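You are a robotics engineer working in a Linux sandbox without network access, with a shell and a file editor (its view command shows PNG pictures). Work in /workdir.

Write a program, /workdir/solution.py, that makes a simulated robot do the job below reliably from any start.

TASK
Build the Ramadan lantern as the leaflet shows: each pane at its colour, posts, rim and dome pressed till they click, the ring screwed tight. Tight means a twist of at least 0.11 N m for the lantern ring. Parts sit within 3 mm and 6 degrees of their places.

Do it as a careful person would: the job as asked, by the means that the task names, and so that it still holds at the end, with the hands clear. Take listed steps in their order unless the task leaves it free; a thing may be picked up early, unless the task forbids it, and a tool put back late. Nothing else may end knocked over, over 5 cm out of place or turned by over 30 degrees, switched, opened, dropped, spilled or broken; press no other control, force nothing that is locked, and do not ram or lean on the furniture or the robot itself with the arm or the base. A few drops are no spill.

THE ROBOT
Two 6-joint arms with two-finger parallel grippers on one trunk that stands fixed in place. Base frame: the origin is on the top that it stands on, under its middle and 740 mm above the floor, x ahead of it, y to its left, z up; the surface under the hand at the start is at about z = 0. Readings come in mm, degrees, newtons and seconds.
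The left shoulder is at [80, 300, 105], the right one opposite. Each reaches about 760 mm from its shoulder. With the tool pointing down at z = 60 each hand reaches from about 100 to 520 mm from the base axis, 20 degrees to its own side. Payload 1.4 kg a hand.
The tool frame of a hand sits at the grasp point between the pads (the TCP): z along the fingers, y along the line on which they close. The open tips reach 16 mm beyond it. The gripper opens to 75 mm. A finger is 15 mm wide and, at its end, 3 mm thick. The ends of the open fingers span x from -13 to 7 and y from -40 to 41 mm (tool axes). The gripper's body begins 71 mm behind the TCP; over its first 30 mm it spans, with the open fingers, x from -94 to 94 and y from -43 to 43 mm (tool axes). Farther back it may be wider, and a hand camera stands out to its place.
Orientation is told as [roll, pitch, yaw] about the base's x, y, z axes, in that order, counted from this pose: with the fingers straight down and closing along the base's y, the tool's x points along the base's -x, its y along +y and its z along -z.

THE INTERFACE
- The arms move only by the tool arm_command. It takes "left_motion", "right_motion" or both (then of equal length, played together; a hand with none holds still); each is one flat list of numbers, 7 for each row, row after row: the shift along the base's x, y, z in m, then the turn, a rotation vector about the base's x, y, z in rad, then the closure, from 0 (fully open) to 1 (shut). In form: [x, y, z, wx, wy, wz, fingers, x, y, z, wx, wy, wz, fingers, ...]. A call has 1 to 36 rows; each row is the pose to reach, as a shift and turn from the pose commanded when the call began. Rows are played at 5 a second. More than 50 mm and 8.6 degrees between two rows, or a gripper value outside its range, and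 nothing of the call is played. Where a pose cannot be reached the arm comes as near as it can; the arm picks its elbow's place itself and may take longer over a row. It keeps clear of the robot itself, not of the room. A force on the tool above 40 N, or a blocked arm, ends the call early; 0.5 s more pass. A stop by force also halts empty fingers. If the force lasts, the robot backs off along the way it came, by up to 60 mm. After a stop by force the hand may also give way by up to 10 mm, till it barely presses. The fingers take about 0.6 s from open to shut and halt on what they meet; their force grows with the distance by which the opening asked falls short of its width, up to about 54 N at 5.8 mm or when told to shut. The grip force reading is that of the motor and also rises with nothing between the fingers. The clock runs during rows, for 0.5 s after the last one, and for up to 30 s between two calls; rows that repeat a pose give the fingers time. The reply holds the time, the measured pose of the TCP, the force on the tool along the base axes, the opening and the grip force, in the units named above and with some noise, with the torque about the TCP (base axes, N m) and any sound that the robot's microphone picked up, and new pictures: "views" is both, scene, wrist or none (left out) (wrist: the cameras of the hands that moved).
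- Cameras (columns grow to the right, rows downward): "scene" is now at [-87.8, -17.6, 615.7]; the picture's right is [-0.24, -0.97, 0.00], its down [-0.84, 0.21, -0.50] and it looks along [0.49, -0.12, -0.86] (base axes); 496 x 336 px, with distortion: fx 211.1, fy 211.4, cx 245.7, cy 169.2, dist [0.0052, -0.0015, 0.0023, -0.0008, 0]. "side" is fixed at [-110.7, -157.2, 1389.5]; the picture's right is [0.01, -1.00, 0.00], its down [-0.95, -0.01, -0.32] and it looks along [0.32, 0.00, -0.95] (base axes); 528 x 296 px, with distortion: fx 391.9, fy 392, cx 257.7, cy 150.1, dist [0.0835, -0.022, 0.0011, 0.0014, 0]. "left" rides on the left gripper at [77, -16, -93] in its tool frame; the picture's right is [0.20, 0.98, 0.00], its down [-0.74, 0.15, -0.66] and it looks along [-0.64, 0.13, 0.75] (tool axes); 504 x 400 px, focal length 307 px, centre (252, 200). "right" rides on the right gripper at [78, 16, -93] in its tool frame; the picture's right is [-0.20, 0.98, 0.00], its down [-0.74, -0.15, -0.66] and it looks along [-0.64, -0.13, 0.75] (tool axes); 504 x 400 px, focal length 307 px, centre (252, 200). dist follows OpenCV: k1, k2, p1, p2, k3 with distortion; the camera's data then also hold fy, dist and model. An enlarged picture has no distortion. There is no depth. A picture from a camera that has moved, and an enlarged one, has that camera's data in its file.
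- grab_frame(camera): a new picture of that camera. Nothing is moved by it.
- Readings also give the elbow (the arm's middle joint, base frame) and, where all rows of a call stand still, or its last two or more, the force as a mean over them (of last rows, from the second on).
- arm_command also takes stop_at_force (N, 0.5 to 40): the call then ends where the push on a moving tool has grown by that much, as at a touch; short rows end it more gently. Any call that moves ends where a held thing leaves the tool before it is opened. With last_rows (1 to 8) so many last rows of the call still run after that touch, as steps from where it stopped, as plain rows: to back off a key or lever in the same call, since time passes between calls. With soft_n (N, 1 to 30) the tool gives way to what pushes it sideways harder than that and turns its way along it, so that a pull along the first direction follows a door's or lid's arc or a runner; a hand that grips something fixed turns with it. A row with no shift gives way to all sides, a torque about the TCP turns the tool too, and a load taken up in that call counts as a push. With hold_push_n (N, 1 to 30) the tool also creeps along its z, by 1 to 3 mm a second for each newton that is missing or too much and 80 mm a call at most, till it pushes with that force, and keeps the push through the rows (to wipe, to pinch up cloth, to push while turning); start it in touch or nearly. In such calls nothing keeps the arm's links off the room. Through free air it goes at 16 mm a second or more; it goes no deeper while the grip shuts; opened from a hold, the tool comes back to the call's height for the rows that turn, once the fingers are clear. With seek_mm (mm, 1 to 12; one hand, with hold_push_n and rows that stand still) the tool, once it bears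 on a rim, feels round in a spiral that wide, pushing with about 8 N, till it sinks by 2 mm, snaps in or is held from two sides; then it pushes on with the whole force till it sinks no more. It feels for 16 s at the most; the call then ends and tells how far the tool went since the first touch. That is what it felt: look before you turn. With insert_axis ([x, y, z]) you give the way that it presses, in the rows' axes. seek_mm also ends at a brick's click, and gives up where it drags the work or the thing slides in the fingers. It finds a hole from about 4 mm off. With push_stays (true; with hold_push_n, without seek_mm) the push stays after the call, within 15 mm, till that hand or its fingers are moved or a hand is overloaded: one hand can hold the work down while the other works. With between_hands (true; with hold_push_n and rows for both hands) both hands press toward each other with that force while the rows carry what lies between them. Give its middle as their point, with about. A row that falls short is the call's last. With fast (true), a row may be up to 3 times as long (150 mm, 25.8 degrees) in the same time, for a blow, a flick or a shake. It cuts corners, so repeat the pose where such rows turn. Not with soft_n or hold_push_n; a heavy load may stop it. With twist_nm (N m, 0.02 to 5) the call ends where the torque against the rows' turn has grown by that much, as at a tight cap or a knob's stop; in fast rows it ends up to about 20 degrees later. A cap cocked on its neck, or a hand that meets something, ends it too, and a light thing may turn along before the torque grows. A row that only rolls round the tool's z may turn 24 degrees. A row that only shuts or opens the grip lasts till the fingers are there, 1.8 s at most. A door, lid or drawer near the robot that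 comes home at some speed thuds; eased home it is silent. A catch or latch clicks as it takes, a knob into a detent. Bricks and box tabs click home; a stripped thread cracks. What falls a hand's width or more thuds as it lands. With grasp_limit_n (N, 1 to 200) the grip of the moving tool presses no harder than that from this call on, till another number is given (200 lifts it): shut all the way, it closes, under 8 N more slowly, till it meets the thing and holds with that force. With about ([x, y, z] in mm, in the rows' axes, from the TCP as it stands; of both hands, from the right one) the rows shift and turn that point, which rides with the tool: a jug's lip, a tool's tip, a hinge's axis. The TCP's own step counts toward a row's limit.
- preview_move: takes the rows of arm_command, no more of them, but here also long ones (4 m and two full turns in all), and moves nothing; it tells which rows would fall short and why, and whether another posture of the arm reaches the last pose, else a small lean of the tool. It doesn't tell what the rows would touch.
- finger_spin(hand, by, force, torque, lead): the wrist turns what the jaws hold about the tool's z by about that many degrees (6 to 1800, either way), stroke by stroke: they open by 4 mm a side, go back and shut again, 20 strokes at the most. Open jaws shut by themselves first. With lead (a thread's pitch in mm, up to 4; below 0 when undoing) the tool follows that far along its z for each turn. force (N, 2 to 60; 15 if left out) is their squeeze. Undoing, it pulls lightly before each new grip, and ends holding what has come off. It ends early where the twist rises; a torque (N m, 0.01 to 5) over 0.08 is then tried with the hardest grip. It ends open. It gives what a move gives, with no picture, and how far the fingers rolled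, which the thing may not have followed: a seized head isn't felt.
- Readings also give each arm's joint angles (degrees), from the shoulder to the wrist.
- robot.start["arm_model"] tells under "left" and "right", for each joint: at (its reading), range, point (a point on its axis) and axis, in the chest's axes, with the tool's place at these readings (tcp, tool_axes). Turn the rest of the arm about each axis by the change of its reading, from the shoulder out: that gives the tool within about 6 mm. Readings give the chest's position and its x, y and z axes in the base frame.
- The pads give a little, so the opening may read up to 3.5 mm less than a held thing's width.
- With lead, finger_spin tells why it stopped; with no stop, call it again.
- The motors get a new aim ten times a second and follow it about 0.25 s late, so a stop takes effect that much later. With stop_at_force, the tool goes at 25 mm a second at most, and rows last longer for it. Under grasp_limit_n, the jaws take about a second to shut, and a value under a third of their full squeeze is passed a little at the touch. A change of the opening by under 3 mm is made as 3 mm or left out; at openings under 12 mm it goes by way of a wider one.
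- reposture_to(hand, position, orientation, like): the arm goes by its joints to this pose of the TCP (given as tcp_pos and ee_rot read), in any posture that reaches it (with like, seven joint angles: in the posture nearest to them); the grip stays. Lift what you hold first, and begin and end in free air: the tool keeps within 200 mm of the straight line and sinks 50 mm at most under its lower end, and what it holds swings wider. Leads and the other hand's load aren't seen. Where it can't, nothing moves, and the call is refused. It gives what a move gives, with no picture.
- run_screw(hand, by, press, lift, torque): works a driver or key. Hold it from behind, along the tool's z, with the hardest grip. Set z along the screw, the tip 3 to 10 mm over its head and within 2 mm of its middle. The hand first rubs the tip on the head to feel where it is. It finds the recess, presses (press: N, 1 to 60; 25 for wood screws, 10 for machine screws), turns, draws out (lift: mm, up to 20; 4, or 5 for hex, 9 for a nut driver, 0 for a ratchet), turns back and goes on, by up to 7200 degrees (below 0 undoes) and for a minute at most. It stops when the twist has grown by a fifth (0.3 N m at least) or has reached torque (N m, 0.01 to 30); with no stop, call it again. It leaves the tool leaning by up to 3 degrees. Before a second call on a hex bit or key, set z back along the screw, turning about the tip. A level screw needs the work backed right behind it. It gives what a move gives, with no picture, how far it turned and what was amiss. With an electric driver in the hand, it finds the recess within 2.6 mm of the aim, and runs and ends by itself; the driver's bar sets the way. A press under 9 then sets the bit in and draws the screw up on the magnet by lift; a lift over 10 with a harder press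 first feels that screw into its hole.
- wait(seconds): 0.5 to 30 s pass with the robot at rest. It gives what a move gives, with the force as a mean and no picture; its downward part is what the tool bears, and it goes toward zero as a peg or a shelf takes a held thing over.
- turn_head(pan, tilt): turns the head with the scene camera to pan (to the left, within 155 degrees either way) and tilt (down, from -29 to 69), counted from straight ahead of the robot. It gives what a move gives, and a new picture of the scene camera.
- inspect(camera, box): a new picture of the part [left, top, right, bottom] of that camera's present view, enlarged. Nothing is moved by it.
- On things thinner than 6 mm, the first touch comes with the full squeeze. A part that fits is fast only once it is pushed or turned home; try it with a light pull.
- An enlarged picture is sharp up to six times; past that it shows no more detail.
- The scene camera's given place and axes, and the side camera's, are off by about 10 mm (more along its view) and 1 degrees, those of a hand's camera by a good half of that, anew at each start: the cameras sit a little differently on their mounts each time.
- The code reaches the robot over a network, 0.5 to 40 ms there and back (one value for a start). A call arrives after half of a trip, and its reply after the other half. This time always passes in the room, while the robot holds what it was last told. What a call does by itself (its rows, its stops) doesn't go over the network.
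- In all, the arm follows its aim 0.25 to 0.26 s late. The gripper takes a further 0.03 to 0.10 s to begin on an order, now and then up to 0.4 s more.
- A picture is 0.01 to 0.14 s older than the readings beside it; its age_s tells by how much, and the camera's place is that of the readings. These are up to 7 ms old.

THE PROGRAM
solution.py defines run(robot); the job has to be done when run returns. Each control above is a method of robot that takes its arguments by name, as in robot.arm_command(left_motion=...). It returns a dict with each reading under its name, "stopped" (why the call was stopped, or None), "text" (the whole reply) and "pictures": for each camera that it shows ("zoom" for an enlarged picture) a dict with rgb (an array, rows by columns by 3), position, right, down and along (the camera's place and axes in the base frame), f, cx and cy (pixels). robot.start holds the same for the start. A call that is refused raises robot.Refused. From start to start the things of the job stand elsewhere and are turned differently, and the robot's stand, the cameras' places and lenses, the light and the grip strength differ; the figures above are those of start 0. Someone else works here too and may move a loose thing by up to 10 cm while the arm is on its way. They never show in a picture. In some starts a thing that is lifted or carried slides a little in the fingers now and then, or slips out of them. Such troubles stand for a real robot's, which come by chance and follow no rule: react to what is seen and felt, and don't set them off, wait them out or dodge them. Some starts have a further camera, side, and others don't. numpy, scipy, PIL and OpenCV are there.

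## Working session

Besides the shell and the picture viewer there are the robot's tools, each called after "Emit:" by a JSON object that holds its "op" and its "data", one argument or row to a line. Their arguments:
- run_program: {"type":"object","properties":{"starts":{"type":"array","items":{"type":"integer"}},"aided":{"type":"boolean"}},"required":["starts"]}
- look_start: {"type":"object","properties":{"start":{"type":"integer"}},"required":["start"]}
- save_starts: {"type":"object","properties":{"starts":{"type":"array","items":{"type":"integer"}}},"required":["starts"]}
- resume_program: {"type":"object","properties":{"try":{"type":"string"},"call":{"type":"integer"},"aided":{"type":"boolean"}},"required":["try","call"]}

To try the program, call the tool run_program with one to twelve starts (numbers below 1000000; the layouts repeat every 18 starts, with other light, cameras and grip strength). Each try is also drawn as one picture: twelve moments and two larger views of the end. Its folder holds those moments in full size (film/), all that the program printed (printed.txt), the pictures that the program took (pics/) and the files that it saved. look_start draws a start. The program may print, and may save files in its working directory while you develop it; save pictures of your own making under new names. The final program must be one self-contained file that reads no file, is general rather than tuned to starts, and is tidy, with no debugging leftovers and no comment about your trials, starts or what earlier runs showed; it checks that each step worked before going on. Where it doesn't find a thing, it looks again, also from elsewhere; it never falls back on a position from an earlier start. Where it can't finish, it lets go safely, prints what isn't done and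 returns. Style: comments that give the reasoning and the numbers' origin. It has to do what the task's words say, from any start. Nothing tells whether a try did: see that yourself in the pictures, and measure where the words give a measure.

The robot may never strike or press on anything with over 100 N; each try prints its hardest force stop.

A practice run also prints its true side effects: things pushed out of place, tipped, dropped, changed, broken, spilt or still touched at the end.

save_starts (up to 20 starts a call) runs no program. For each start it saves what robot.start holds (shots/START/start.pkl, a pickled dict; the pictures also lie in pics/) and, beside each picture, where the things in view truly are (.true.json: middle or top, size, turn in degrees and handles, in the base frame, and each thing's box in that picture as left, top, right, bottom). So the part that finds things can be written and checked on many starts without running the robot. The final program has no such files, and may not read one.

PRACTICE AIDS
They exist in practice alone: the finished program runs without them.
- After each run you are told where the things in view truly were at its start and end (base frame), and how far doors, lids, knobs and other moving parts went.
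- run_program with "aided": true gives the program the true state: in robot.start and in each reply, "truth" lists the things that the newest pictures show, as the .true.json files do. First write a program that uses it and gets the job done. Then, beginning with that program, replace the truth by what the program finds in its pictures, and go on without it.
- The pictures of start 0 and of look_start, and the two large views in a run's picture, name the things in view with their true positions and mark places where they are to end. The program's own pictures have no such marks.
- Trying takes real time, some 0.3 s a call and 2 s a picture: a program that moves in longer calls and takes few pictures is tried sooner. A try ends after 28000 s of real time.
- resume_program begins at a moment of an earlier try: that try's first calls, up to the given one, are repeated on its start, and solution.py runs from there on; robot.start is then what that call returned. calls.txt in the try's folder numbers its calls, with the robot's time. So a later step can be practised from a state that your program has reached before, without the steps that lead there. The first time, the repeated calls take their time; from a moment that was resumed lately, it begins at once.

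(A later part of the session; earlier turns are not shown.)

```bash
cd /workdir && cat b.sh build.sh && wc -l dev/*.py && ./b.sh && wc -l solution.py && cat tmp/many.sh
```

```text
#!/bin/sh
cd /workdir; ./build.sh geo.py see.py body.py parts.py room.py arm.py cell.py find.py skills.py steps.py dbg.py ${1:+$1.py}
#!/bin/sh
cd /workdir/dev; cat "$@" > ../solution.py; python3 -m pyflakes ../solution.py 2>/dev/null; python3 -m py_compile ../solution.py
   189 dev/arm.py
    70 dev/body.py
   203 dev/cell.py
    93 dev/dbg.py
    32 dev/dv.py
   236 dev/find.py
   164 dev/geo.py
    65 dev/kin.py
    11 dev/main.py
    55 dev/makers.py
    73 dev/parts.py
   185 dev/room.py
   354 dev/see.py
   235 dev/sim.py
   406 dev/skills.py
   640 dev/steps.py
    29 dev/t1.py
    40 dev/t10.py
    47 dev/t11.py
    16 dev/t12.py
    20 dev/t13.py
    18 dev/t14.py
    10 dev/t15.py
    15 dev/t16.py
    29 dev/t17.py
    25 dev/t18.py
    30 dev/t19.py
    33 dev/t2.py
    16 dev/t20.py
    14 dev/t21.py
    27 dev/t22.py
    19 dev/t3.py
    44 dev/t4.py
    24 dev/t5.py
    11 dev/t6.py
    26 dev/t7.py
    13 dev/t8.py
    28 dev/t9.py
    24 dev/tcom.py
    52 dev/x0.py
    34 dev/x1.py
  3655 total
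2613 solution.py
#!/bin/bash
# many.sh "layouts" seed opts...
export OMP_NUM_THREADS=1 OPENBLAS_NUM_THREADS=1; cp /workdir/solution.py /workdir/tmp/sol_$$.py; export SOL=/workdir/tmp/sol_$$.py
L=$1; S=$2; shift 2
echo $L | tr ' ' '\n' | xargs -P 2 -I{} sh -c "timeout 900 python3 /workdir/dev/sim.py {} $S $* > /workdir/tmp/o_{}_$S.txt 2>&1"
for l in $L; do echo "== $l"; uniq -c /workdir/tmp/o_${l}_$S.txt | tail -n 12 | cut -c5-200; done; rm $SOL
```

```bash
cd /workdir && cat dev/main.py dev/dbg.py
```

```text
def run(robot):
    cell = Cell(robot)
    furnish(cell)
    try:
        build(cell)
        print('The lantern is built.')
    except Trouble as trouble:
        missing = [part.name for part in cell.parts if part.holder is not cell.base]
        print('Giving up: %s. Not done: %s.' % (trouble, ', '.join(missing + ['tightening the ring'])))
    finally:
        clear_hands(cell)
# ---- dev only
import pickle, time, traceback, os, warnings; warnings.simplefilter("ignore")
np.set_printoptions(precision=2, suppress=True, linewidth=200)
DBG = dict(n=0, t0=time.time(), truth={}, time=0, calls=0, draw=True, stop=None, go_on=True)
def show(T): return np.r_[T[:3, 3], Rot.from_matrix(T[:3, :3]).as_euler('xyz', degrees=True)]
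def fmt(a):
    if isinstance(a, tuple): a = np.array(a, float)
    if isinstance(a, np.ndarray): return ' '.join(str((show(a) if a.shape == (4, 4) else a).round(1 if a.size and np.abs(a).max() > 2 else 2)).split()).replace('[ ', '[').replace(' ]', ']').replace('. ', ' ')
    return '%.2f' % a if isinstance(a, float) else str(a)
def where(e): return ' < '.join('%s:%d' % (f.name, f.lineno) for f in traceback.extract_tb(e.__traceback__)[:0:-1][:7])
def drawn(v, items, blockers=()):
    im = np.clip(v.rgb[:, :, ::-1] * 1.25, 0, 255).astype(np.uint8).copy()
    for model, T, *bl in items:
        P, n, c = outline(v, model, T, bl[0] if bl else blockers)
        if not len(P): continue
        uv = v.project(apply(T, P)); off, cl = find_edges(v, uv, n, c, 3); kk = v.f / max(60, np.median(v.depth(apply(T, P))))
        for p, o, k in zip(uv, off, cl):
            cv2.circle(im, tuple(np.round(p * 8).astype(int)), 6, (0, 255, 0) if k > 0.17 and abs(o) < max(1.2, .4 * kk) else (255, 0, 255), -1, cv2.LINE_AA, 3)
    return im
def note(*a, view=None, items=(), blockers=()):
    tag = ''
    if view is not None and DBG['draw']:
        DBG['n'] += 1; tag = '#%d@%d' % (DBG['n'], view.call)
        cv2.imwrite('v%03d.jpg' % DBG['n'], drawn(view, items, blockers), [cv2.IMWRITE_JPEG_QUALITY, 85])
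    with open('log.txt', 'a') as f: print('c%d' % DBG['calls'], *map(fmt, a), tag, file=f)
_call = Cell.call
def _logged(self, control, **k):
    DBG['calls'] += 1
    t = time.time(); r = _call(self, control, **k); DBG[control] = DBG.get(control, 0) + time.time() - t; DBG['last'] = r if 'left_contact_force' in r else DBG.get('last'); DBG['time'] = r.get('time', DBG['time'])
    if r.get('truth'):
        with open('truth.txt', 'a') as f: print(DBG['calls'], [(t['name'], t.get('centre'), t.get('yaw'), t.get('size')) for t in (r['truth']['things'] if isinstance(r['truth'], dict) else r['truth'])], file=f)
    if control == 'arm_command':
        with open('joints.txt', 'a') as f: print(DBG['calls'], *np.r_[self.left.joints, self.right.joints, self.left.width, self.right.width].round(1), file=f)
    extra = [l for l in r['text'].split('\n') if l and not l.startswith(('time', 'left_', 'right_', 'chest', 'head', 'right j', 'left j', 'stops so', 'hardest press'))]
    if control == 'arm_command' and (extra or r['stopped']) or r.get('heard'): note('  TEXT', extra)
    return r
Cell.call = _logged
_look = Cell.look
def _looked(self, *a, **k):
    v = _look(self, *a, **k); v.call = DBG['calls']; return v
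Cell.look = _looked
def save_state(cell, name, kind='s'):
    plain = lambda o, keys: {k: getattr(o, k) for k in keys if hasattr(o, k)}
    ix = lambda t: cell.things.index(t) if t else None
    st = dict(calls=DBG['calls'], cell=dict(plain(cell, ('floor', 'head_error', 'marks', 'site', 'clicks') + ('sightings',) * (kind == 's')), lens={k: {**{a: b for a, b in v.items() if a != 'rgb'}, 'rgb': np.zeros(v['rgb'].shape[:2] + (0,))} for k, v in cell.lens.items()}),
              arms={h: dict(plain(a, ('errors', 'slack', 'lag', 'side', 'sag', 'free_sag', 'closure', 'grip', 'push', 'aim', 'mount', 'q', 'width', 'held_width', 'balked')), held=ix(a.held), across=bool(a.held) and a.manner is getattr(a.held, 'across', 0)) for h, a in cell.arms.items()},
              things=[dict(plain(t, ('name', 'T', 'slack', 'seat', 'place', 'home', 'anchor', 'clicked')), holder=ix(t.holder), colours=[q.colour for q in t.model]) for t in cell.things],
              walls=[(w.name, w.points, w.T, w.slack) for w in cell.walls])
    pickle.dump(st, open(kind + '%04d_%s.pkl' % (DBG['calls'], name.replace(' ', '_')), 'wb'))
def load_state(cell, path):
    st = pickle.load(open(path, 'rb')); DBG['calls'] = st['calls']; cell.__dict__.update(st['cell'])
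    cell.walls = [Thing(n, [Piece(None, P)], T, s) for n, P, T, s in st['walls']]
    for t, d in zip(cell.things, st['things']):
        colours = d.pop('colours'); t.__dict__.update(d); t.holder = None if d['holder'] is None else cell.things[d['holder']]
        if 'anchor' not in d: t.anchor = t.T
        if t is cell.base: t.model = base_model(colours[2::2])
        elif t.name.endswith('pane'): t.model = pane_model(colours[0])
        elif t.name == 'crown': t.model = crown_model(t.holder is None and not any(a['held'] == cell.things.index(t) for a in st['arms'].values()))
    for h, a in cell.arms.items():
        a.__dict__.update(st['arms'][h]); a.held = None if a.held is None else cell.things[a.held]; a.manner = a.held and (a.held.across if getattr(a, 'across', 0) else getattr(a.held, 'hold', 0))
class Enough(BaseException): pass
_measure = measure
def measure(arm, part, search=0.0):
    save_state(arm.cell, '%s_%d_%d' % (arm.hand, arm.cell.things.index(part), search), 'm'); return _measure(arm, part, search)
_persist = persist
def persist(cell, thing, step, tries=5):
    top = not DBG.get('depth'); DBG['depth'] = DBG.get('depth', 0) + 1
    def guarded(cell, thing):
        save_state(cell, thing.name)
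        try: return step(cell, thing)
        except Trouble: raise
        except Exception as e: note('CRASH', repr(e), where(e)); raise Trouble('CRASH ' + repr(e) + where(e))
    guarded.__name__ = getattr(step, '__name__', 'pull')
    try:
        if top and DBG['stop'] and thing.name.endswith(DBG['stop']): raise Enough
        return _persist(cell, thing, guarded, tries)
    except Trouble:
        if not (top and DBG['go_on'] and thing.name.endswith(('candle', 'pane'))): raise
        print('SKIPPED', thing.name); note('SKIPPED', thing.name); clear_hands(cell); cell.parts.remove(thing)
    finally: DBG['depth'] -= 1
def run(robot):
    import cProfile, pstats
    pr = cProfile.Profile(); cell = Cell(robot); furnish(cell); DBG['cell'] = cell
    try:
        try: pr.runcall(main, cell); print('BUILT'); note('BUILT')
        except Trouble as e: print('GAVE UP', e); note('GAVE UP', e)
        except Enough: print('ENOUGH')
        save_state(cell, 'end'); clear_hands(cell)
    except Exception as e: print('CRASH', where(e), repr(e)); note('CRASH', repr(e), where(e))
    pstats.Stats(pr, stream=open('prof.txt', 'w')).sort_stats('cumtime').print_stats(45)
    print('real %.0f sim %.0f calls %d arm %.0f pics %.0f' % (time.time() - DBG['t0'], DBG['time'], DBG['calls'], DBG.get('arm_command', 0), DBG.get('inspect', 0)))
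    if DBG['stop']: robot.turn_head(pan=150, tilt=-20)
def main(cell): build(cell)
```

```bash
cd /workdir && tmp/many.sh "4 17" 8
```

```text
== 4
  1 base: the left hand cannot be calibrated
  1    SIM 554 HIT right post -1.5 ball 20 
  1    SIM 755 HIT right rim -1.6 ball 19 
  1 BUILT
  1 real 353 sim 1133 calls 890 arm 101 pics 38
  1 RESULT 4 8 in base: 17 snapped 8 twist 0.25
== 17
  1 base: the left hand cannot be calibrated
  1    SIM 286 HIT left wall -1.5 ball 186 load
  1    SIM 553 HIT right post -1.5 ball 20 
  1 BUILT
  1 real 369 sim 1176 calls 916 arm 106 pics 40
  1 RESULT 17 8 in base: 17 snapped 8 twist 0.24
```

```bash
cd /workdir && cat dev/skills.py
```

```text
# ---------------------------------------------------------------- taking a thing

class Hold:
    """Ways to take a thing: tool poses on it, what each costs, the opening to come with and its width there.

    bear is how far below the grasp to aim where the fingertips are to rest on a shoulder of the part, and
    lead is the length of the straight way up to the grasp."""

    def __init__(self, poses, costs, opening, width, bear=0.0, lead=40.0):
        self.poses, self.costs = poses.reshape(-1, 4, 4), np.broadcast_to(costs, poses.shape[:-2]).ravel()
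        self.opening, self.width, self.bear, self.lead = opening, width, bear, lead


def held_at(point, tilt, pad=(2, 0, 8)):
    """Tool poses that point along a part's x, tilted so far, and have this point of it on this spot of the pads."""
    return shifted(*point) @ ry(-np.asarray(tilt, float)) @ DOWN @ shifted(*-np.array(pad, float))


def on_axis(height, tilts, inset=4.0):
    """Grasps on a round part with the fingertips' low corners at about this height, and its axis so far in from them."""
    return held_at((0, 0, height + inset * np.tan(np.radians(tilts))), tilts, (7 - inset, 0, TIP))


def ease(arm, poses, opening, ignore):
    """How comfortably the empty arm takes each of these tool poses: joint range to spare plus room.

    Other things being equal, the wrist is best left unrolled, and the arm away from where it has balked."""
    postures = ik(arm.hand, poses)
    spare = arm.margin(postures)
    score = np.full(spare.shape, -np.inf)
    if np.any(spare > 2):
        room = clearance(arm, postures[spare > 2], opening, ignore, loaded=False, alone=True, enough=12.0)
        score[spare > 2] = np.where(room > 0, np.minimum(spare[spare > 2], 14) + room, -np.inf)
    balks = np.sum(np.linalg.norm(postures[..., None, :] - arm.balked, axis=-1) < 15, -1)
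    return score - 0.03 * np.abs(postures[..., 5]) - 10 * balks


def approach(T, distance):
    """The tool pose so far before a grasp: between straight up and straight back along the fingers."""
    away = np.asarray(Z - 0.6 * T[..., :3, 2])
    out = np.array(T)
    out[..., :3, 3] += distance * away / np.linalg.norm(away, axis=-1, keepdims=True)
    return out


def ease_at(arm, poses, opening, ignore, height=30.0):
    """The same for a whole visit to each of these grasps: coming up to it, and moving straight up or down there."""
    score = ease(arm, poses, opening, ignore)
    for others_too in (approach(poses, 40), shifted(z=height) @ poses):
        open_yet = np.isfinite(score)
        score[open_yet] = np.minimum(score[open_yet], ease(arm, others_too[open_yet], opening, ignore))
    return score


Grasp = collections.namedtuple('Grasp', 'score arm hold tool pose', defaults=[None] * 4)


def choose_grasp(arms, part, holds, goals, hover):
    """The way to take a part with which both taking it and setting it down at one of the goals (if any) are easiest.

    It names the arm (None if no grasp will do), the hold, the tool's pose on the part and the part's pose, turned to suit."""
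    best = Grasp(-np.inf)
    for arm, hold in itertools.product(arms, holds):
        score = ease_at(arm, (part.T @ part.alike)[:, None] @ hold.poses, hold.opening, [part]) - hold.costs
        usable = np.isfinite(score).any(0)
        if usable.any() and goals is not None:
            score[:, usable] += ease_at(arm, goals[:, None] @ hold.poses[usable], hold.opening, [part], hover).max(0)
        i, j = np.unravel_index(np.argmax(score), score.shape)
        if score[i, j] > best.score:
            best = Grasp(score[i, j], arm, hold, hold.poses[j], part.T @ part.alike[i])
    return best


def take(arm, part, hold, grasp, **doubt):
    """Come up to a part, looking at it on the way, and close on it."""
    # A part in a holder is held to its place but may lean; on the table it is the other way round.
    doubt = {'shift': (4, 4, 2), 'tilt': (2, 2, 3)} if part.holder else doubt
    note('grasp', part.name, arm.hand, grasp, ik(arm.hand, part.T @ grasp))
    arm.closure = 1 - hold.opening / FULL_OPENING
    arm.travel(approach(part.T @ grasp, hold.lead))
    if not see(arm, part, search=14, **doubt):
        raise Trouble('the %s is not where it was' % part.name)
    part.maybe_upset = True
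    arm.line(approach(part.T @ grasp, 14))
    see(arm, part, search=0, **doubt)
    if hold.bear:
        arm.settle(shifted(z=9) @ part.T @ grasp, (2, 0, TIP))
        arm.line(shifted(z=-hold.bear) @ part.T @ grasp, step=3, touching=True)
    else:
        arm.settle(part.T @ grasp, (2, 0, 8), 1.5, 2)
    off = sixes(inv(arm.T) @ part.T @ grasp)
    note('at grasp', off)
    arm.fingers(0)
    note('closed', arm.width, DBG['last'][arm.hand + '_gripper_force'])
    lean = math.degrees(math.asin(grasp[2, 1])) * part.round
    if not max(hold.width - 5.0, 1.0) < arm.width < hold.width + 2.5 + 0.3 * abs(lean):
        arm.fingers(hold.opening)
        arm.line(approach(arm.T, hold.lead))
        raise Trouble('the fingers missed the %s' % part.name)
    part.taken_from = (part.holder, part.seat)
    part.holder, part.seat, part.clicked, arm.manner = None, None, False, hold
    # The pads have centred the part between them and turned it flat against them.
    arm.hold(part, small(off * [1, 0, 1, 0, 1, 0]) @ inv(grasp))
    if abs(lean) > 1 and arm.other.station is PARKED:
        see_lean(arm)


def see_lean(arm):
    """Lift a round part that was taken askew, and see how far the pads have turned it flat."""
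    part = arm.held
    arm.line(shifted(z=8) @ arm.T)
    view, pads = arm.cell.look(arm.hand, apply(part.T, part.points), 22), arm.T @ shifted(2, 0, 8)
    flat = np.cross(part.T[:3, 2], unit(part.T[:3, 2] - pads[:3, 1] * (part.T[:3, 2] @ pads[:3, 1])))
    fits = [fit([view], part.model, pose(turn(share * flat), pads[:3, 3]) @ shifted(*-pads[:3, 3]) @ part.T,
                1.5, 2.5, 3, pads, others(arm.cell, part)) for share in (1.0, 0.66, 0.33, 0.0)]
    found = max(fits, key=lambda body: body.share * body.count)
    note('lean', [(round(b.share, 2), b.count) for b in fits], found.T, view=view, items=[(part.model, found.T)])
    part.T = found.T
    arm.hold(part, inv(arm.T) @ part.T)


def grab(cell, part, holds, goals, hover, arms=None):
    """Take and lift a part so that it can be set down at one of the goals. Returns the arm, or None if no grasp will do."""
    if cell.hand_with(part):
        return cell.hand_with(part)
    arms, whole = arms or cell.arms.values(), part.holder or part
    choice = choose_grasp(arms, part, holds, goals, hover)
    if whole is part or whole.slack:
        if not look_over(choice.arm or cell.nearest_arm(part), whole):
            raise Trouble('the %s is not where it was' % whole.name)
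        choice = choose_grasp(arms, part, holds, goals, hover)
    if choice.arm:
        part.T = choice.pose
        take(choice.arm, part, choice.hold, choice.tool)
        choice.arm.line(shifted(z=30) @ choice.arm.T)
        note('lifted', choice.arm.width)
    return choice.arm


def pass_on(giver, goals, hover):
    """Hold a part upright in the air, where the other hand takes it in the usual way. Returns that hand's arm."""
    def choice_at(posture):
        giver.station, giver.held, part.T = posture, None, fk(giver.hand, posture) @ giver.grip
        return choose_grasp([taker], part, [part.hold], goals, hover)

    part, taker, chance = giver.held, giver.other, np.random.default_rng(0)
    taker.park()
    poses = shifted(*chance.uniform((170, -250, 90), (400, 250, 240), (2000, 3)).T) @ rz(chance.uniform(0, 360, 2000))
    postures = ik(giver.hand, poses @ inv(giver.grip))
    postures = postures[giver.margin(postures) > 12]
    postures = postures[clearance(giver, postures) > 20][:40] if len(postures) else postures
    try:
        best = max(postures, key=lambda posture: choice_at(posture).score, default=None)
        if best is None or not choice_at(best).arm:
            part.poor_giver = giver
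            raise Trouble('the %s cannot be passed to the other hand' % part.name)
        giver.held = part
        giver.travel(best, parking=True)
        choice = choice_at(giver.joints)
        if not choice.arm:
            raise Trouble('the other hand cannot get at the %s' % part.name)
        part.T = choice.pose
        take(taker, part, choice.hold, choice.tool, shift=6, tilt=(3, 3, 3))
    finally:
        giver.station, giver.held = PARKED, None if taker.held else part
    giver.fingers(giver.width + 16)
    giver.line(giver.T @ shifted(z=-40))
    giver.park()
    return taker


def easiest(arm, goals, hover):
    """Of the poses that would all do for the held part, the one that the arm reaches best."""
    score = ease_at(arm, goals @ inv(arm.grip), arm.width + 10, [arm.held], hover)
    if np.isinf(score).all():
        raise Trouble('the %s cannot be brought to its place as it is held' % arm.held.name)
    return np.argmax(score)


def let_go(arm, gap=14.0, away=35.0):
    """Open the fingers by so much and draw them away."""
    part, arm.held = arm.held, None
    arm.fingers(min(arm.width + gap, FULL_OPENING))
    arm.line(approach(arm.T, away))
    return part


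# ---------------------------------------------------------------- bringing a part into the lantern

def lantern_body(cell, without=None):
    """The base with what is built into it. Panes and candle stand loosely, so nothing is measured by them."""
    model, parts = list(cell.base.model), [part for part in cell.parts_in(cell.base) if part is not without]
    for part in parts:
        for q in part.model:
            colour = 'gold' if q.colour == 'brass' else q.colour
            model.append(Piece(colour, q.points, q.normal, q.rough or colour in COLOURS + ('wax', 'white')).placed(part.seat))
    # Were each fit drawn to the last one, what the pictures leave open would drift from look to look.
    body = Body(model, level(cell.base.anchor), (3, 3, 2), (0.6, 0.6, 1.2), blockers=others(cell, cell.base, *parts))
    return body.begin_at(cell.base.T)


def facing(camera, target):
    return angle(target - camera[:3, 3], camera[:3, :3] @ (0, -0.2, 1)) < 25


def watch(arm, target):
    """See to it that a second camera has this spot in view, past the lantern and across the holding hand's own view.

    That is the head's or the other hand's where they are, if they will do; else the other hand goes to a better place."""
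    cell, other = arm.cell, arm.other
    choices = np.vstack([other.joints, other.joints, viewpoints(other, target, (190, 330), 1200, 80, (15, 75), False)])
    blockers = others(cell, arm.held) + arm_blockers(arm.hand, arm.joints, arm.width)
    spots, own = target + np.vstack([circle(7, 2, 6), circle(7, 18, 6)]), unit((target - cell.camera(arm.hand)[:3, 3])[:2])
    cameras = other.camera(choices)
    cameras[0] = cell.camera('scene')
    sight = target - cameras[:, :3, 3]
    sight /= np.linalg.norm(sight, axis=1, keepdims=True)
    score = np.abs(sight[:, 0] * own[1] - sight[:, 1] * own[0]) - np.abs(sight[:, 2] + 0.5) \
        - 0.003 * np.linalg.norm(choices - other.joints, axis=1) + 0.02 * arms_apart(other, choices, 40.0)
    score[:2] += 0.5, 0.3 if facing(cameras[1], target) else -9
    shortlist = np.union1d(np.argsort(-score)[:60], [0, 1])
    shown = np.array([1 - hidden(T[:3, 3], spots, blockers).mean() for T in cameras[shortlist]])
    for best in shortlist[np.argsort(-score[shortlist] - 2.5 * shown)[:3]]:
        note('watch', best, len(choices), sight[best], score[best], shown[list(shortlist).index(best)])
        with contextlib.suppress(Trouble):
            return best < 2 or other.travel(choices[best], parking=True)


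def measure(arm, part, search=0.0):
    """See the part and the lantern in the same pictures, so that no error of the arm comes between them.

    One camera tells little of a slide along its line of sight, so all three look. Returns the part's fit."""
    cell = arm.cell
    lantern = lantern_body(cell, part)
    around = apply(cell.base.T, np.vstack([q.points for q in lantern.model if not q.rough]))
    points = np.vstack([apply(part.T, part.points), around[around[:, 2] > part.T[2, 3] - 125]])
    near = cell.look(arm.hand, points, 8 + search)
    fit_together([(near, lantern, None)], 8)
    note('lantern', lantern.x[:3], np.degrees(lantern.x[3:]), lantern.share, lantern.count, np.trace(lantern.cov[:2, :2]))
    sure, views = lantern.good(0.3, 30), []
    if sure:
        cell.put(cell.base, lantern.T, np.trace(lantern.cov[:2, :2]) < 1.0)
    for name in ['scene'] + [arm.other.hand] * facing(cell.camera(arm.other.hand), points.mean(0)):
        far, seen = cell.look(name, points, 8 + search), lantern_body(cell, part)
        fit_together([(far, seen, None)], 8)
        note('  far', name, seen.x[:3], seen.share, seen.count)
        if seen.good(0.5, 50):
            views.append((far, seen.T))
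    if not sure and not views:
        note('  ', view=near, items=[(lantern.model, lantern.T, lantern.blockers)])
        raise Trouble('the lantern is not where it was')
    # A part that has slid in the fingers may also have swung about the pads, and the ring may have spun on its stud.
    tries, pads, loose = [], arm.T @ shifted(2, 0, 8), 2.0 if search else 1.0
    turns = [a for a in (3, 6, 9, 13, 18, 24, 31) if a <= 6 + 2 * search] if part is arm.held else (20, 40, 60, 80) * part.spins
    for swing in sorted([0, *turns, *np.negative(turns)], key=abs):
        lantern = lantern_body(cell, part)
        if part is arm.held:
            body = Body(part.model, pads @ ry(swing) @ inv(pads) @ part.T, loose * np.array([1.3, 0.4, 1.3]),
                        loose * np.array([0.5, 1.3, 0.5]), pads, others(cell, part))
        else:
            body = Body(part.model, part.T @ rz(swing), (loose, loose, 3), (1.5, 1.5, 6), blockers=others(cell, part))
        sights = [(near, lantern, None), (near, body, None)]
        for far, seen in views:     # the other cameras' places are fitted too, as far as what they see tells them
            mount = Body(lantern.model, lantern.T, 4, 0.8).begin_at(lantern.T @ inv(seen) @ lantern.T)
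            sights += [(far, lantern, mount), (far, body, mount)]
        fit_together(sights, search)
        tries.append((body.share * body.count * math.exp(-abs(swing) / (40 * loose) * (part is arm.held)), body, lantern))
        body.sights = sights  # DBG
        note('held', swing, body.x[:3], np.degrees(body.x[3:]), body.share, body.count, 'rel', inv(lantern.T) @ body.T)
        if body.good(0.78 if part is arm.held else 0.6):
            break
    _, body, lantern = max(tries, key=lambda entry: entry[0])
    views = [v for v, _, m in body.sights[2::2] if not v.place(m.motion @ v.T)]  # DBG
    cell.put(cell.base, lantern.T, False)
    for v in [near] + views: note('  ', view=v, items=[(part.model, body.T, others(cell, part)), (lantern.model, lantern.T, lantern.blockers)])
    if body.good(0.3) and part is arm.held:
        part.T, arm.grip = body.T, inv(arm.T) @ body.T
    return body


def tool_for(arm, place):
    """The tool pose that has the held part at this pose on the base."""
    return arm.cell.base.T @ place @ inv(arm.grip)


def offset(arm, place):
    """Shift (mm) and turn (degrees) of the held part from this pose on the base."""
    return sixes(inv(arm.cell.base.T @ place) @ arm.T @ arm.grip)


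def see_held(arm, search=0.0):
    """Measure how the held part lies over the lantern; where that is unclear, search farther for it."""
    if not measure(arm, arm.held, search).good(0.55) and not measure(arm, arm.held, search + 7).good(0.4):
        raise Trouble('the %s is not seen in the hand' % arm.held.name)


def bring(arm, place):
    """Carry the held part to this pose on the base, and see how it lies in the hand."""
    cell = arm.cell
    cell.put(cell.base, level(cell.base.anchor))
    arm.travel(tool_for(arm, place))
    watch(arm, apply(cell.base.T @ place, (0, 0, 0)))
    see_held(arm, 6)


def hover(arm, place, point=(0, 0, 0)):
    """Bring this point of the held part to where it is at this pose on the base, going by fresh pictures."""
    arm.line(tool_for(arm, place))
    for _ in range(3):
        see_held(arm)
        miss = norm(apply(arm.held.T, point) - apply(arm.cell.base.T @ place, point))
        arm.settle(tool_for(arm, place), apply(arm.grip, point), tries=2)
        note('hover', miss, offset(arm, place))
        if miss < 3.0:
            break


# Where to try next (mm) when a part bears on the edge of its opening.
NUDGES = [(0, 0), (0, 0)] + [tuple(p[:2]) for p in circle(2.5, 0, 3)]


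def pecks(arm, entry, point=(0, 0, 0), depth=4.5, likely=1.5):
    """Lower the held part into an opening, which it meets at the pose entry; where it bears, rub it round lightly.

    Yields each time that the part seems to have sunk in by likely mm, and goes on trying for as long as it is
    asked to. The pictures tell heights to about 3 mm only, so it is for the caller to find out."""
    def sunk():
        return (apply(arm.cell.base.T @ entry, point) - apply(arm.held.T, point))[2]

    for nudge in NUDGES:
        there = shifted(*nudge) @ entry
        hover(arm, shifted(z=3) @ there, point)
        for radius in (0, 1.6, 3.2):
            way = [*circle(radius, -depth, 8), (radius, 0, -depth)] * (radius > 0) + [(0, 0, -depth)]
            arm.line(*[tool_for(arm, shifted(*p) @ there) for p in way], step=2, touching=True)
            note('rub' if radius else 'peck', radius or nudge, sunk(), offset(arm, entry), arm.force)
            if (reached := sunk()) > likely:
                yield
            if reached > likely + 2 or sunk() > depth + 1:
                break
        arm.line(shifted(z=max(4 + sunk(), 2)) @ arm.T, step=3, touching=True)
    raise Trouble('the %s finds no way into its place' % arm.held.name)


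def downward(arm, force, point=(0, 0, 0)):
    """The joint torques that push this point of the held part, or of the empty tool, straight down with so many newtons."""
    return arm.torques(np.r_[-force * Z, 0, 0, 0], apply(arm.grip, point) if arm.held else point)


def press(arm, seat, forces, point=(0, 0, 0)):
    """Press the held part straight down at this point of it, harder and harder, until it clicks.

    With nothing under it the soft arm would dive by 2 to 4 mm for each newton. So the first push is light,
    and before a hard one the part has to be seen over its seat."""
    def seated():
        off = offset(arm, seat)
        return norm(off[:2]) < 5 and -4 < off[2] < 5.6

    for force in (4, *forces):
        if force > 14 or force > 4 and not seated():        # the hand may have slid while the part has stayed
            measure(arm, arm.held)
        if force > 4 and not seated():
            break
        arm.line(shifted(z=-max(offset(arm, seat)[2], 0) - 1) @ arm.T, step=1, push=downward(arm, force, point), touching=True)
        note('press', force, arm.held.clicked, offset(arm, seat), arm.force, arm.width)
        if arm.held.clicked:
            break
    # Some push is left on, or the arm's spring-back might pull the part off again.
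    arm.relax(push=downward(arm, 2.5 * (offset(arm, seat)[2] > -8), point))
    return arm.held.clicked


def lower(arm, seat, beyond):
    """Let a loosely fitting part down to its seat; the command goes so far beyond it. Tells whether it got there."""
    arm.line(tool_for(arm, shifted(z=-beyond) @ seat), step=2, touching=True)
    note('lowered', offset(arm, seat), arm.force)
    return offset(arm, seat)[2] < 5.5


def check_seat(arm, part, search=0.0):
    """See whether a part that is not held sits at the seat that it was brought to, and note that or where else it is.

    Tells whether it was seen."""
    cell, seat = arm.cell, part.seat
    part.holder, part.T = None, cell.base.T @ seat
    found = measure(arm, part, search)
    off = sixes(inv(cell.base.T @ seat) @ found.T)
    note('LEFT', part.name, off, found.share, found.count)
    if found.good(0.3) and norm(off[:3] * (1, 1, 0.7)) < 4.5 and norm(off[3:5]) < 6 and (part.clicked or not part.clicks):
        cell.set_in(part, cell.base, seat @ rz(off[5] * part.spins))
    elif found.good(0.5):
        part.T = found.T
    return found.good(0.5) or part.holder is cell.base


def confirm(arm, part):
    check_seat(arm, part)
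    if part.holder is None:
        raise Trouble('the %s %s' % (part.name, 'has not clicked' if part.clicks and not part.clicked else 'is not seen in its place'))


def leave(arm, gap):
    """Let go of the part and see that it sits in its place."""
    confirm(arm, let_go(arm, gap))
```

```bash
cd /workdir && sed -n 1,330p dev/steps.py
```

```text
# ---------------------------------------------------------------- making room, and putting things right

def free_hands(cell):
    """Take any push off, let go of what is better not lifted, and get out of tight places."""
    for arm in cell.arms.values():
        part = arm.held
        if arm.push.any() and not (part and part.clicked):
            arm.relax()
        if part and (arm.width < 0.4 * arm.held_width or part not in cell.parts or part.clicked):
            let_go(arm, 12)
        elif clearance(arm, arm.joints)[0] < 8 or part and part.T[2, 3] < 15:
            with contextlib.suppress(Trouble):
                arm.line(shifted(z=25) @ arm.T if part else approach(arm.T, 30))


def recover(cell, thing):
    """After a failed step, get the hands clear and find out where the thing is."""
    free_hands(cell)
    arm = cell.hand_with(thing)
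    if arm and arm.manner is thing.across:
        set_aside(arm)
    elif arm or thing.holder is cell.base:
        return
    if thing.T is not None:
        arm = cell.nearest_arm(thing)
        if thing.taken_from[0] in cell.racks and thing.is_over(*thing.taken_from):       # it may have dropped back
            cell.set_in(thing, *thing.taken_from)
        if thing.holder:
            if not look_over(arm, thing.holder):
                locate(cell, thing.holder)
            if look_over(arm, thing):
                return
        elif thing.is_over(cell.base, thing.seat):
            check_base(cell)
            thing.T = cell.base.T @ thing.seat
            if turn_to(arm, apply(thing.T, thing.middle), (170, 260), [thing]) and check_seat(arm, thing, 6):
                return
        elif abs(apply(thing.T, thing.points)[:, 2].min()) < 8 and look_over(arm, thing):
            return
    locate(cell, thing)


def has_gone(cell, thing):
    """Whether the head has a good sight of the thing's place, and the thing is not there."""
    found = glance(cell, 'scene', thing, shift=(6, 6, 3))
    return found.shown > 30 and found.share < 0.3 or found.good(0.6) and norm((found.T - thing.T)[:3, 3]) > 10


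def check_base(cell):
    if has_gone(cell, cell.base):
        locate(cell, cell.base)


def check_table(cell):
    """Someone else works here too: find anew whatever is no longer at its place on the table."""
    for thing in [cell.base] + cell.parts:
        if thing.holder is None and not cell.hand_with(thing) \
                and (thing.T is None or apply(thing.T, thing.points)[:, 2].min() < 8 and has_gone(cell, thing)):
            locate(cell, thing)


def persist(cell, thing, step, tries=5):
    """Do a step with a thing; after each failure, take stock and begin it again."""
    for attempt in range(tries):
        try:
            note('=====', getattr(step, '__name__', 'pull'), thing.name, attempt, DBG['time'])
            if attempt:
                recover(cell, thing)
            return step(cell, thing)
        except Trouble as trouble:
            print('%s: %s' % (thing.name, trouble))
            note('TROUBLE', thing.name, trouble, where(trouble))
    raise Trouble('no success with the %s in %d tries' % (thing.name, tries))


def in_the_way(cell, site, spots, radius):
    """Whether things of this radius at these spots would stop the base on its way to the site, or crowd it there."""
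    gaps = cdist(np.atleast_2d(spots)[:, :2], np.linspace(cell.base.T[:2, 3], site[:2], 12))
    # 160 mm leave the gripper's body room beside the finished lantern.
    return (gaps.min(1) < np.minimum(cell.base.radius + radius + 10, gaps[:, 0] - 1)) | (gaps[:, -1] < 160)


def free_spots(cell, part, arm, count):
    """Spots on the table, some way apart, that have room for the part and suit this arm."""
    spots = block(np.arange(160, 420, 15), np.arange(-560, 440, 15), (0,))
    room = table_gaps(cell, spots, [part], part.radius + 70) - part.radius
    cost = np.abs(np.linalg.norm(spots - arm.shoulder, axis=1) - 250) + 0.3 * cdist(spots, part.T[None, :3, 3])[:, 0] - 2 * room
    cost[(room < 15) | in_the_way(cell, cell.site[:3, 3], spots, part.radius + 10)] = np.inf
    chosen = []
    while len(chosen) < count and np.isfinite(cost.min()):
        chosen.append(spots[np.argmin(cost)])
        cost[np.linalg.norm(spots - chosen[-1], axis=1) < 50] = np.inf
    return np.reshape(chosen, (-1, 3))


def put_down(arm, goals):
    """Set the held part on the table in one of these poses."""
    T = goals[easiest(arm, shifted(z=4) @ goals, 21)]
    arm.travel(shifted(z=25) @ T @ inv(arm.grip))
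    arm.line(shifted(z=5) @ T @ inv(arm.grip))
    arm.line(shifted(z=-4) @ T @ inv(arm.grip), step=2, touching=True)
    let_go(arm).T = T


def set_aside(arm):
    """Set the held part on a free spot of the table, as it is held."""
    spots = shifted(*free_spots(arm.cell, arm.held, arm, 6).T)
    rest = arm.held.rests[-1] if arm.manner is arm.held.across else arm.held.resting(arm.held.T)
    put_down(arm, (spots[:, None] @ rz(np.arange(0, 360, 20)) @ rest).reshape(-1, 4, 4))


def shift(cell, part, arms=None):
    """Move a part to a free spot, turned so that one of these arms can easily take it. Tells whether any grasp would do."""
    goals, (hold, rest) = [], (part.across, part.rests[-1]) if part.fallen else (part.hold, part.rests[0])
    for arm in arms or cell.arms.values():
        poses = (shifted(*free_spots(cell, part, arm, 5).T)[:, None] @ rz(np.arange(0, 360, 30)) @ rest).reshape(-1, 4, 4)
        score = ease_at(arm, poses[:, None] @ hold.poses, hold.opening, [part]).max(1)
        goals += list(poses[score > score.max(initial=-np.inf) - 4])
    if not goals:
        raise Trouble('there is no free spot for the %s' % part.name)
    goals = np.array(goals)
    arm = grab(cell, part, [part.hold] + part.spare, goals, 25)
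    if arm:
        put_down(arm, goals)
        if not see(arm, part):
            raise Trouble('the %s is not where it was set down' % part.name)
    return arm is not None


def slide(cell, thing, hold, goal, force):
    """Pinch a thing that is too big to lift, and drag it over the table to the goal.

    It takes about so many newtons, which the arm is asked for beforehand; later it is asked for what it took."""
    own = [thing] + cell.parts_in(thing)
    scores = np.array([np.minimum(ease_at(arm, thing.T @ hold.poses, hold.opening, [thing]),
                                  ease_at(arm, goal @ hold.poses, hold.opening, own)) - hold.costs for arm in cell.arms.values()])
    if np.isinf(scores.max()):
        raise Trouble('no hand can drag the %s' % thing.name)
    i, k = np.unravel_index(np.argmax(scores), scores.shape)
    arm, moment = list(cell.arms.values())[i], 0.0
    note('slide', thing.name, arm.hand, scores.max(), thing.T, goal)
    arm.other.park()
    if not look_over(arm, thing):
        raise Trouble('the %s is not where it was' % thing.name)
    take(arm, thing, hold, hold.poses[k])
    try:
        for _ in range(14):
            way, spin = (goal[:3, 3] - thing.T[:3, 3]) * (1, 1, 0), wrap(heading(goal[:, 0]) - heading(thing.T[:, 0]))
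            left, centre = max(norm(way), 2 * abs(spin)), arm.grip[:3, 3]
            note('drag', thing.T, left, force, moment, arm.width, arm.force)
            if left < 8:
                break
            share = min(1.0, 30 / left)
            there = shifted(*thing.T[:2, 3] + share * way[:2]) @ rz(heading(thing.T[:, 0]) + share * spin)
            arm.line(there @ inv(arm.grip), push=arm.torques(np.r_[force * way / left, 0, 0, moment], centre), touching=True)
            behind = (there - thing.T)[:3, 3] @ unit(way)       # the arm gives by about 8 mm for each newton here
            force, moment = np.clip(force + behind / 8, 0, 14), np.clip(arm.wrench(centre)[5], -0.7, 0.7)
        arm.relax()
    finally:
        let_go(arm, 12, hold.lead)
        cell.put(thing, level(thing.T))
    if not look_over(arm, thing):
        raise Trouble('the %s is not where it was dragged' % thing.name)


def best_pull(cell, rack, parts):
    """Where the rack lets these parts be taken most easily. It stays within 40 mm of its place, where 50 are allowed."""
    def gap(T):
        edges = np.vstack([np.linspace(*corners, 12) for corners in rack.points[::2].reshape(2, 2, 3)])
        return table_gaps(cell, apply(T, edges), [rack] + cell.parts_in(rack), 5.0).min()

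    def merit(T):
        cell.put(rack, T)
        scores = [choose_grasp(cell.arms.values(), part, [part.hold] + part.spare * (part.holder is None), None, 0).score
                  for part in parts]
        away = norm((T - rack.home)[:2, 3])
        note('pull', sixes(inv(rack.home) @ T), np.array(scores))
        return np.clip(scores, -60, 15).sum() - 0.3 * away - 500 * (away > 46) + 5 * (T is start)

    start, yaws = rack.T, (0, -12, 12) if rack is cell.racks[0] else (0,)       # a post turns in its hole, a pane does not
    goals = [rack.home @ rz(bend) @ shifted(distance) @ rz(yaw - bend)
             for distance, bend, yaw in itertools.product((24, 32, 40), range(0, 360, 30), yaws)]
    goal = max([start] + [T for T in goals if gap(T) > min(gap(start), 3)], key=merit)
    cell.put(rack, start)
    return None if goal is start else goal


def pull_rack(cell, rack, parts):
    """Pull a rack, if that helps much in taking these parts from it or from beside it."""
    if not look_over(cell.nearest_arm(rack), rack):
        raise Trouble('the %s is not where it was' % rack.name)
    rack.home = rack.T if rack.home is None else rack.home
    while cell.parts_in(rack) and (goal := best_pull(cell, rack, parts)) is not None:
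        # The handle is a pane or post near the rack's middle, taken low, so that the rack neither turns nor tips.
        handle = min(cell.parts_in(rack), key=lambda p: abs(p.seat[1, 3]))
        length, width, _ = np.ptp(handle.points, axis=0)
        poses = handle.seat @ rz([0, 180])[:, None] @ held_at((-0.2 * length, 0, 42), [35, 42, 50])
        slide(cell, rack, Hold(poses, 0.0, width + 12, width, lead=80), goal, 1.5)
        if norm((rack.T - rack.home)[:2, 3]) < 46:
            break


def make_room(cell, part):
    """No grasp fits round a part, so move its nearest neighbour."""
    def gap(thing):
        return box_gap(apply(inv(thing.T), part.T[None, :3, 3]).T, thing.points)[0]

    neighbour = min((t for t in cell.racks + cell.parts if t is not part and t.holder is None and t.T is not None), key=gap)
    if gap(neighbour) > 110:
        raise Trouble('no hand can take the %s' % part.name)
    persist(cell, neighbour, functools.partial(pull_rack, parts=[part]) if neighbour in cell.racks else shift, 2)


# ---------------------------------------------------------------- the steps of the leaflet

def choose_site(cell):
    """Where the base is to stand: near enough to the left arm for all six slots, and to the right for the top parts.

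    From 320 and 380 mm on, the arms have to lean more and more. The panes' racks are on the left, so a
    corner of the base is to point at that shoulder: then each slot takes a pane with a moderate roll of the wrist."""
    base, sites = cell.base, block(np.arange(190, 271, 10), np.arange(-30, 71, 10), (0,))
    sites = np.vstack([sites, base.T[:3, 3] * (1, 1, 0)])
    left, right, drag = cdist([cell.left.shoulder, cell.right.shoulder, sites[-1]], sites)
    loose = [part for part in cell.parts if part.holder is None]
    cost = np.maximum(left - 320, 0) / 10 + np.maximum(right - 380, 0) / 10 + 0.01 * drag \
        + np.maximum(150 - table_gaps(cell, sites, [base] + loose, 150.0), 0) / 10 + np.maximum(190 - sites[:, 0], 0) \
        + [3 * sum(in_the_way(cell, site, part.T[:3, 3], part.radius)[0] for part in loose) for site in sites]
    site, yaw = sites[np.argmin(cost)], heading(base.T[:, 0])
    return shifted(*site) @ rz(yaw + wrap(heading(site - cell.left.shoulder) - yaw, 60))


def set_base(cell, base):
    def off_site(leeway=1.0):
        off = sixes(inv(cell.site) @ base.T)
        return norm(off[:2]) > 14 * leeway or abs(wrap(off[5], 60)) > 8 * leeway

    check_table(cell)
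    cell.site = choose_site(cell)
    note('site', cell.site, base.T)
    for part in cell.parts:
        if part.holder is None and in_the_way(cell, cell.site[:3, 3], part.T[:3, 3], part.radius)[0]:
            if not persist(cell, part, shift):
                raise Trouble('the %s cannot be moved out of the way' % part.name)
    if off_site():
        # One finger goes into the candle's well, the other outside a flat of the base.
        poses = base.alike[:, None] @ held_at((0, (WELL_SIDE + BASE_SIDE) / 2, BASE_TOP - 8), [0, 8], (0, 0, TIP))
        slide(cell, base, Hold(poses, 0.0, 66, 52.5), cell.site, 6.0)
    if not off_site(1.6) and cdist(np.array(cell.marks)[:, :2], base.T[None, :2, 3]).min() > 30:
        calibrate(cell, base, 3)        # the arms' errors matter most where the lantern is built
        check_base(cell)
    if off_site(1.6):
        raise Trouble('the base is not at its site')


def fetch(cell, part, hover, turns=None):
    """Take a part for the lantern, if need be after setting it down afresh. Returns the arm and the seat, turned to suit it."""
    seats = part.place @ (part.alike if turns is None else turns)
    goals, givers = cell.base.T @ seats, None
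    for _ in range(4):
        if part.fallen:
            givers = [arm.other for arm in cell.arms.values()
                      if np.isfinite(ease_at(arm, goals[:, None] @ part.hold.poses, part.hold.opening, [part], hover)).any()]
            givers = [arm for arm in givers if arm is not part.poor_giver] or givers
            arm = grab(cell, part, [part.across], None, 0, givers)
        else:
            arm = grab(cell, part, [part.hold], goals, hover)
        if arm:
            arm = pass_on(arm, goals, hover) if arm.manner is part.across else arm
            part.seat = seats[easiest(arm, goals, hover)]
            return arm, part.seat
        if part.holder or not shift(cell, part, givers):
            make_room(cell, part)
    raise Trouble('no hand can take the %s for the lantern' % part.name)


def set_candle(cell, candle):
    arm, seat = fetch(cell, candle, 35)
    bring(arm, shifted(z=35) @ seat)
    any(lower(arm, seat, 4) for _ in pecks(arm, shifted(z=BASE_TOP - WELL_FLOOR) @ seat))
    leave(arm, 19)


def set_pane(cell, pane):
    """A pane goes in corner first, slides to the slot's end and then stands up, which needs no exact heading."""
    def slanted(along, height, slant=6.0):
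        return seat @ shifted(21 + along, 0, height) @ ry(slant) @ shifted(-21)

    arm, seat = fetch(cell, pane, 30)
    top = BASE_TOP - WELL_FLOOR
    bring(arm, shifted(z=32) @ seat)
    for _ in pecks(arm, slanted(-3, top - 0.5), (21, 0, 0), likely=0.3):
        way = slanted(4, top - 4.5), slanted(4, top - 4.5, 0), slanted(0, top - 11, 0)
        arm.line(*[tool_for(arm, T) for T in way], step=2, touching=True)
        note('stood', offset(arm, seat), arm.force)
        if offset(arm, seat)[2] < top - 5.5 and lower(arm, seat, 3):
            break
    leave(arm, 11)


def set_post(cell, post):
    rack = cell.racks[1]
    if len(cell.parts_in(rack)) == 6:       # beside the leaflet or a wall, a post might be had only with a badly tilted hand
        with contextlib.suppress(Trouble):
            persist(cell, rack, functools.partial(pull_rack, parts=cell.parts_in(rack)), 2)
    arm, seat = fetch(cell, post, 15)
    bring(arm, shifted(*14 * unit(seat[:2, 3]), 15) @ seat)
    any(press(arm, seat, (12, 18, 25)) for _ in pecks(arm, shifted(z=PIN_TOP - BASE_TOP) @ seat))
    leave(arm, 9)


def press_collar(cell, rim):
    """Press on two opposite corners of the rim's collar with the open fingers, which loads all six pins alike."""
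    tilts, fingertips = np.array([10, 20, 30, 40]), (4, 0, TIP)
    poses = ((rim.seat @ rim.alike)[:, None] @ rz(90) @ held_at((0, 0, COLLAR_TOP), tilts, fingertips))
    scores = np.array([ease_at(arm, cell.base.T @ poses, FULL_OPENING, [rim], 15) - 0.4 * tilts for arm in cell.arms.values()])
    if np.isinf(scores.max()):
        raise Trouble('no hand can press the rim')
    i, j, k = np.unravel_index(np.argmax(scores), scores.shape)
    arm, on_base = list(cell.arms.values())[i], poses[j, k]
    arm.closure = 0.0
    arm.travel(approach(cell.base.T @ on_base, 25))
    watch(arm, apply(rim.T, rim.middle))
    for height in (10, 4):
        measure(arm, rim)
        arm.settle(shifted(z=height) @ cell.base.T @ on_base, fingertips)
    goal = cell.base.T @ on_base
    arm.line(shifted(z=-3) @ goal, step=2, touching=True)
    for force in (4, 12, 19, 25, 30, 34):       # the robot gives up at 40 N, and presses up to 3 N harder than asked
        arm.line(shifted(z=-1.5) @ arm.T, step=0.8, push=downward(arm, force, fingertips), touching=True)
        sunk = (apply(goal, fingertips) - apply(arm.T, fingertips))[2]
```

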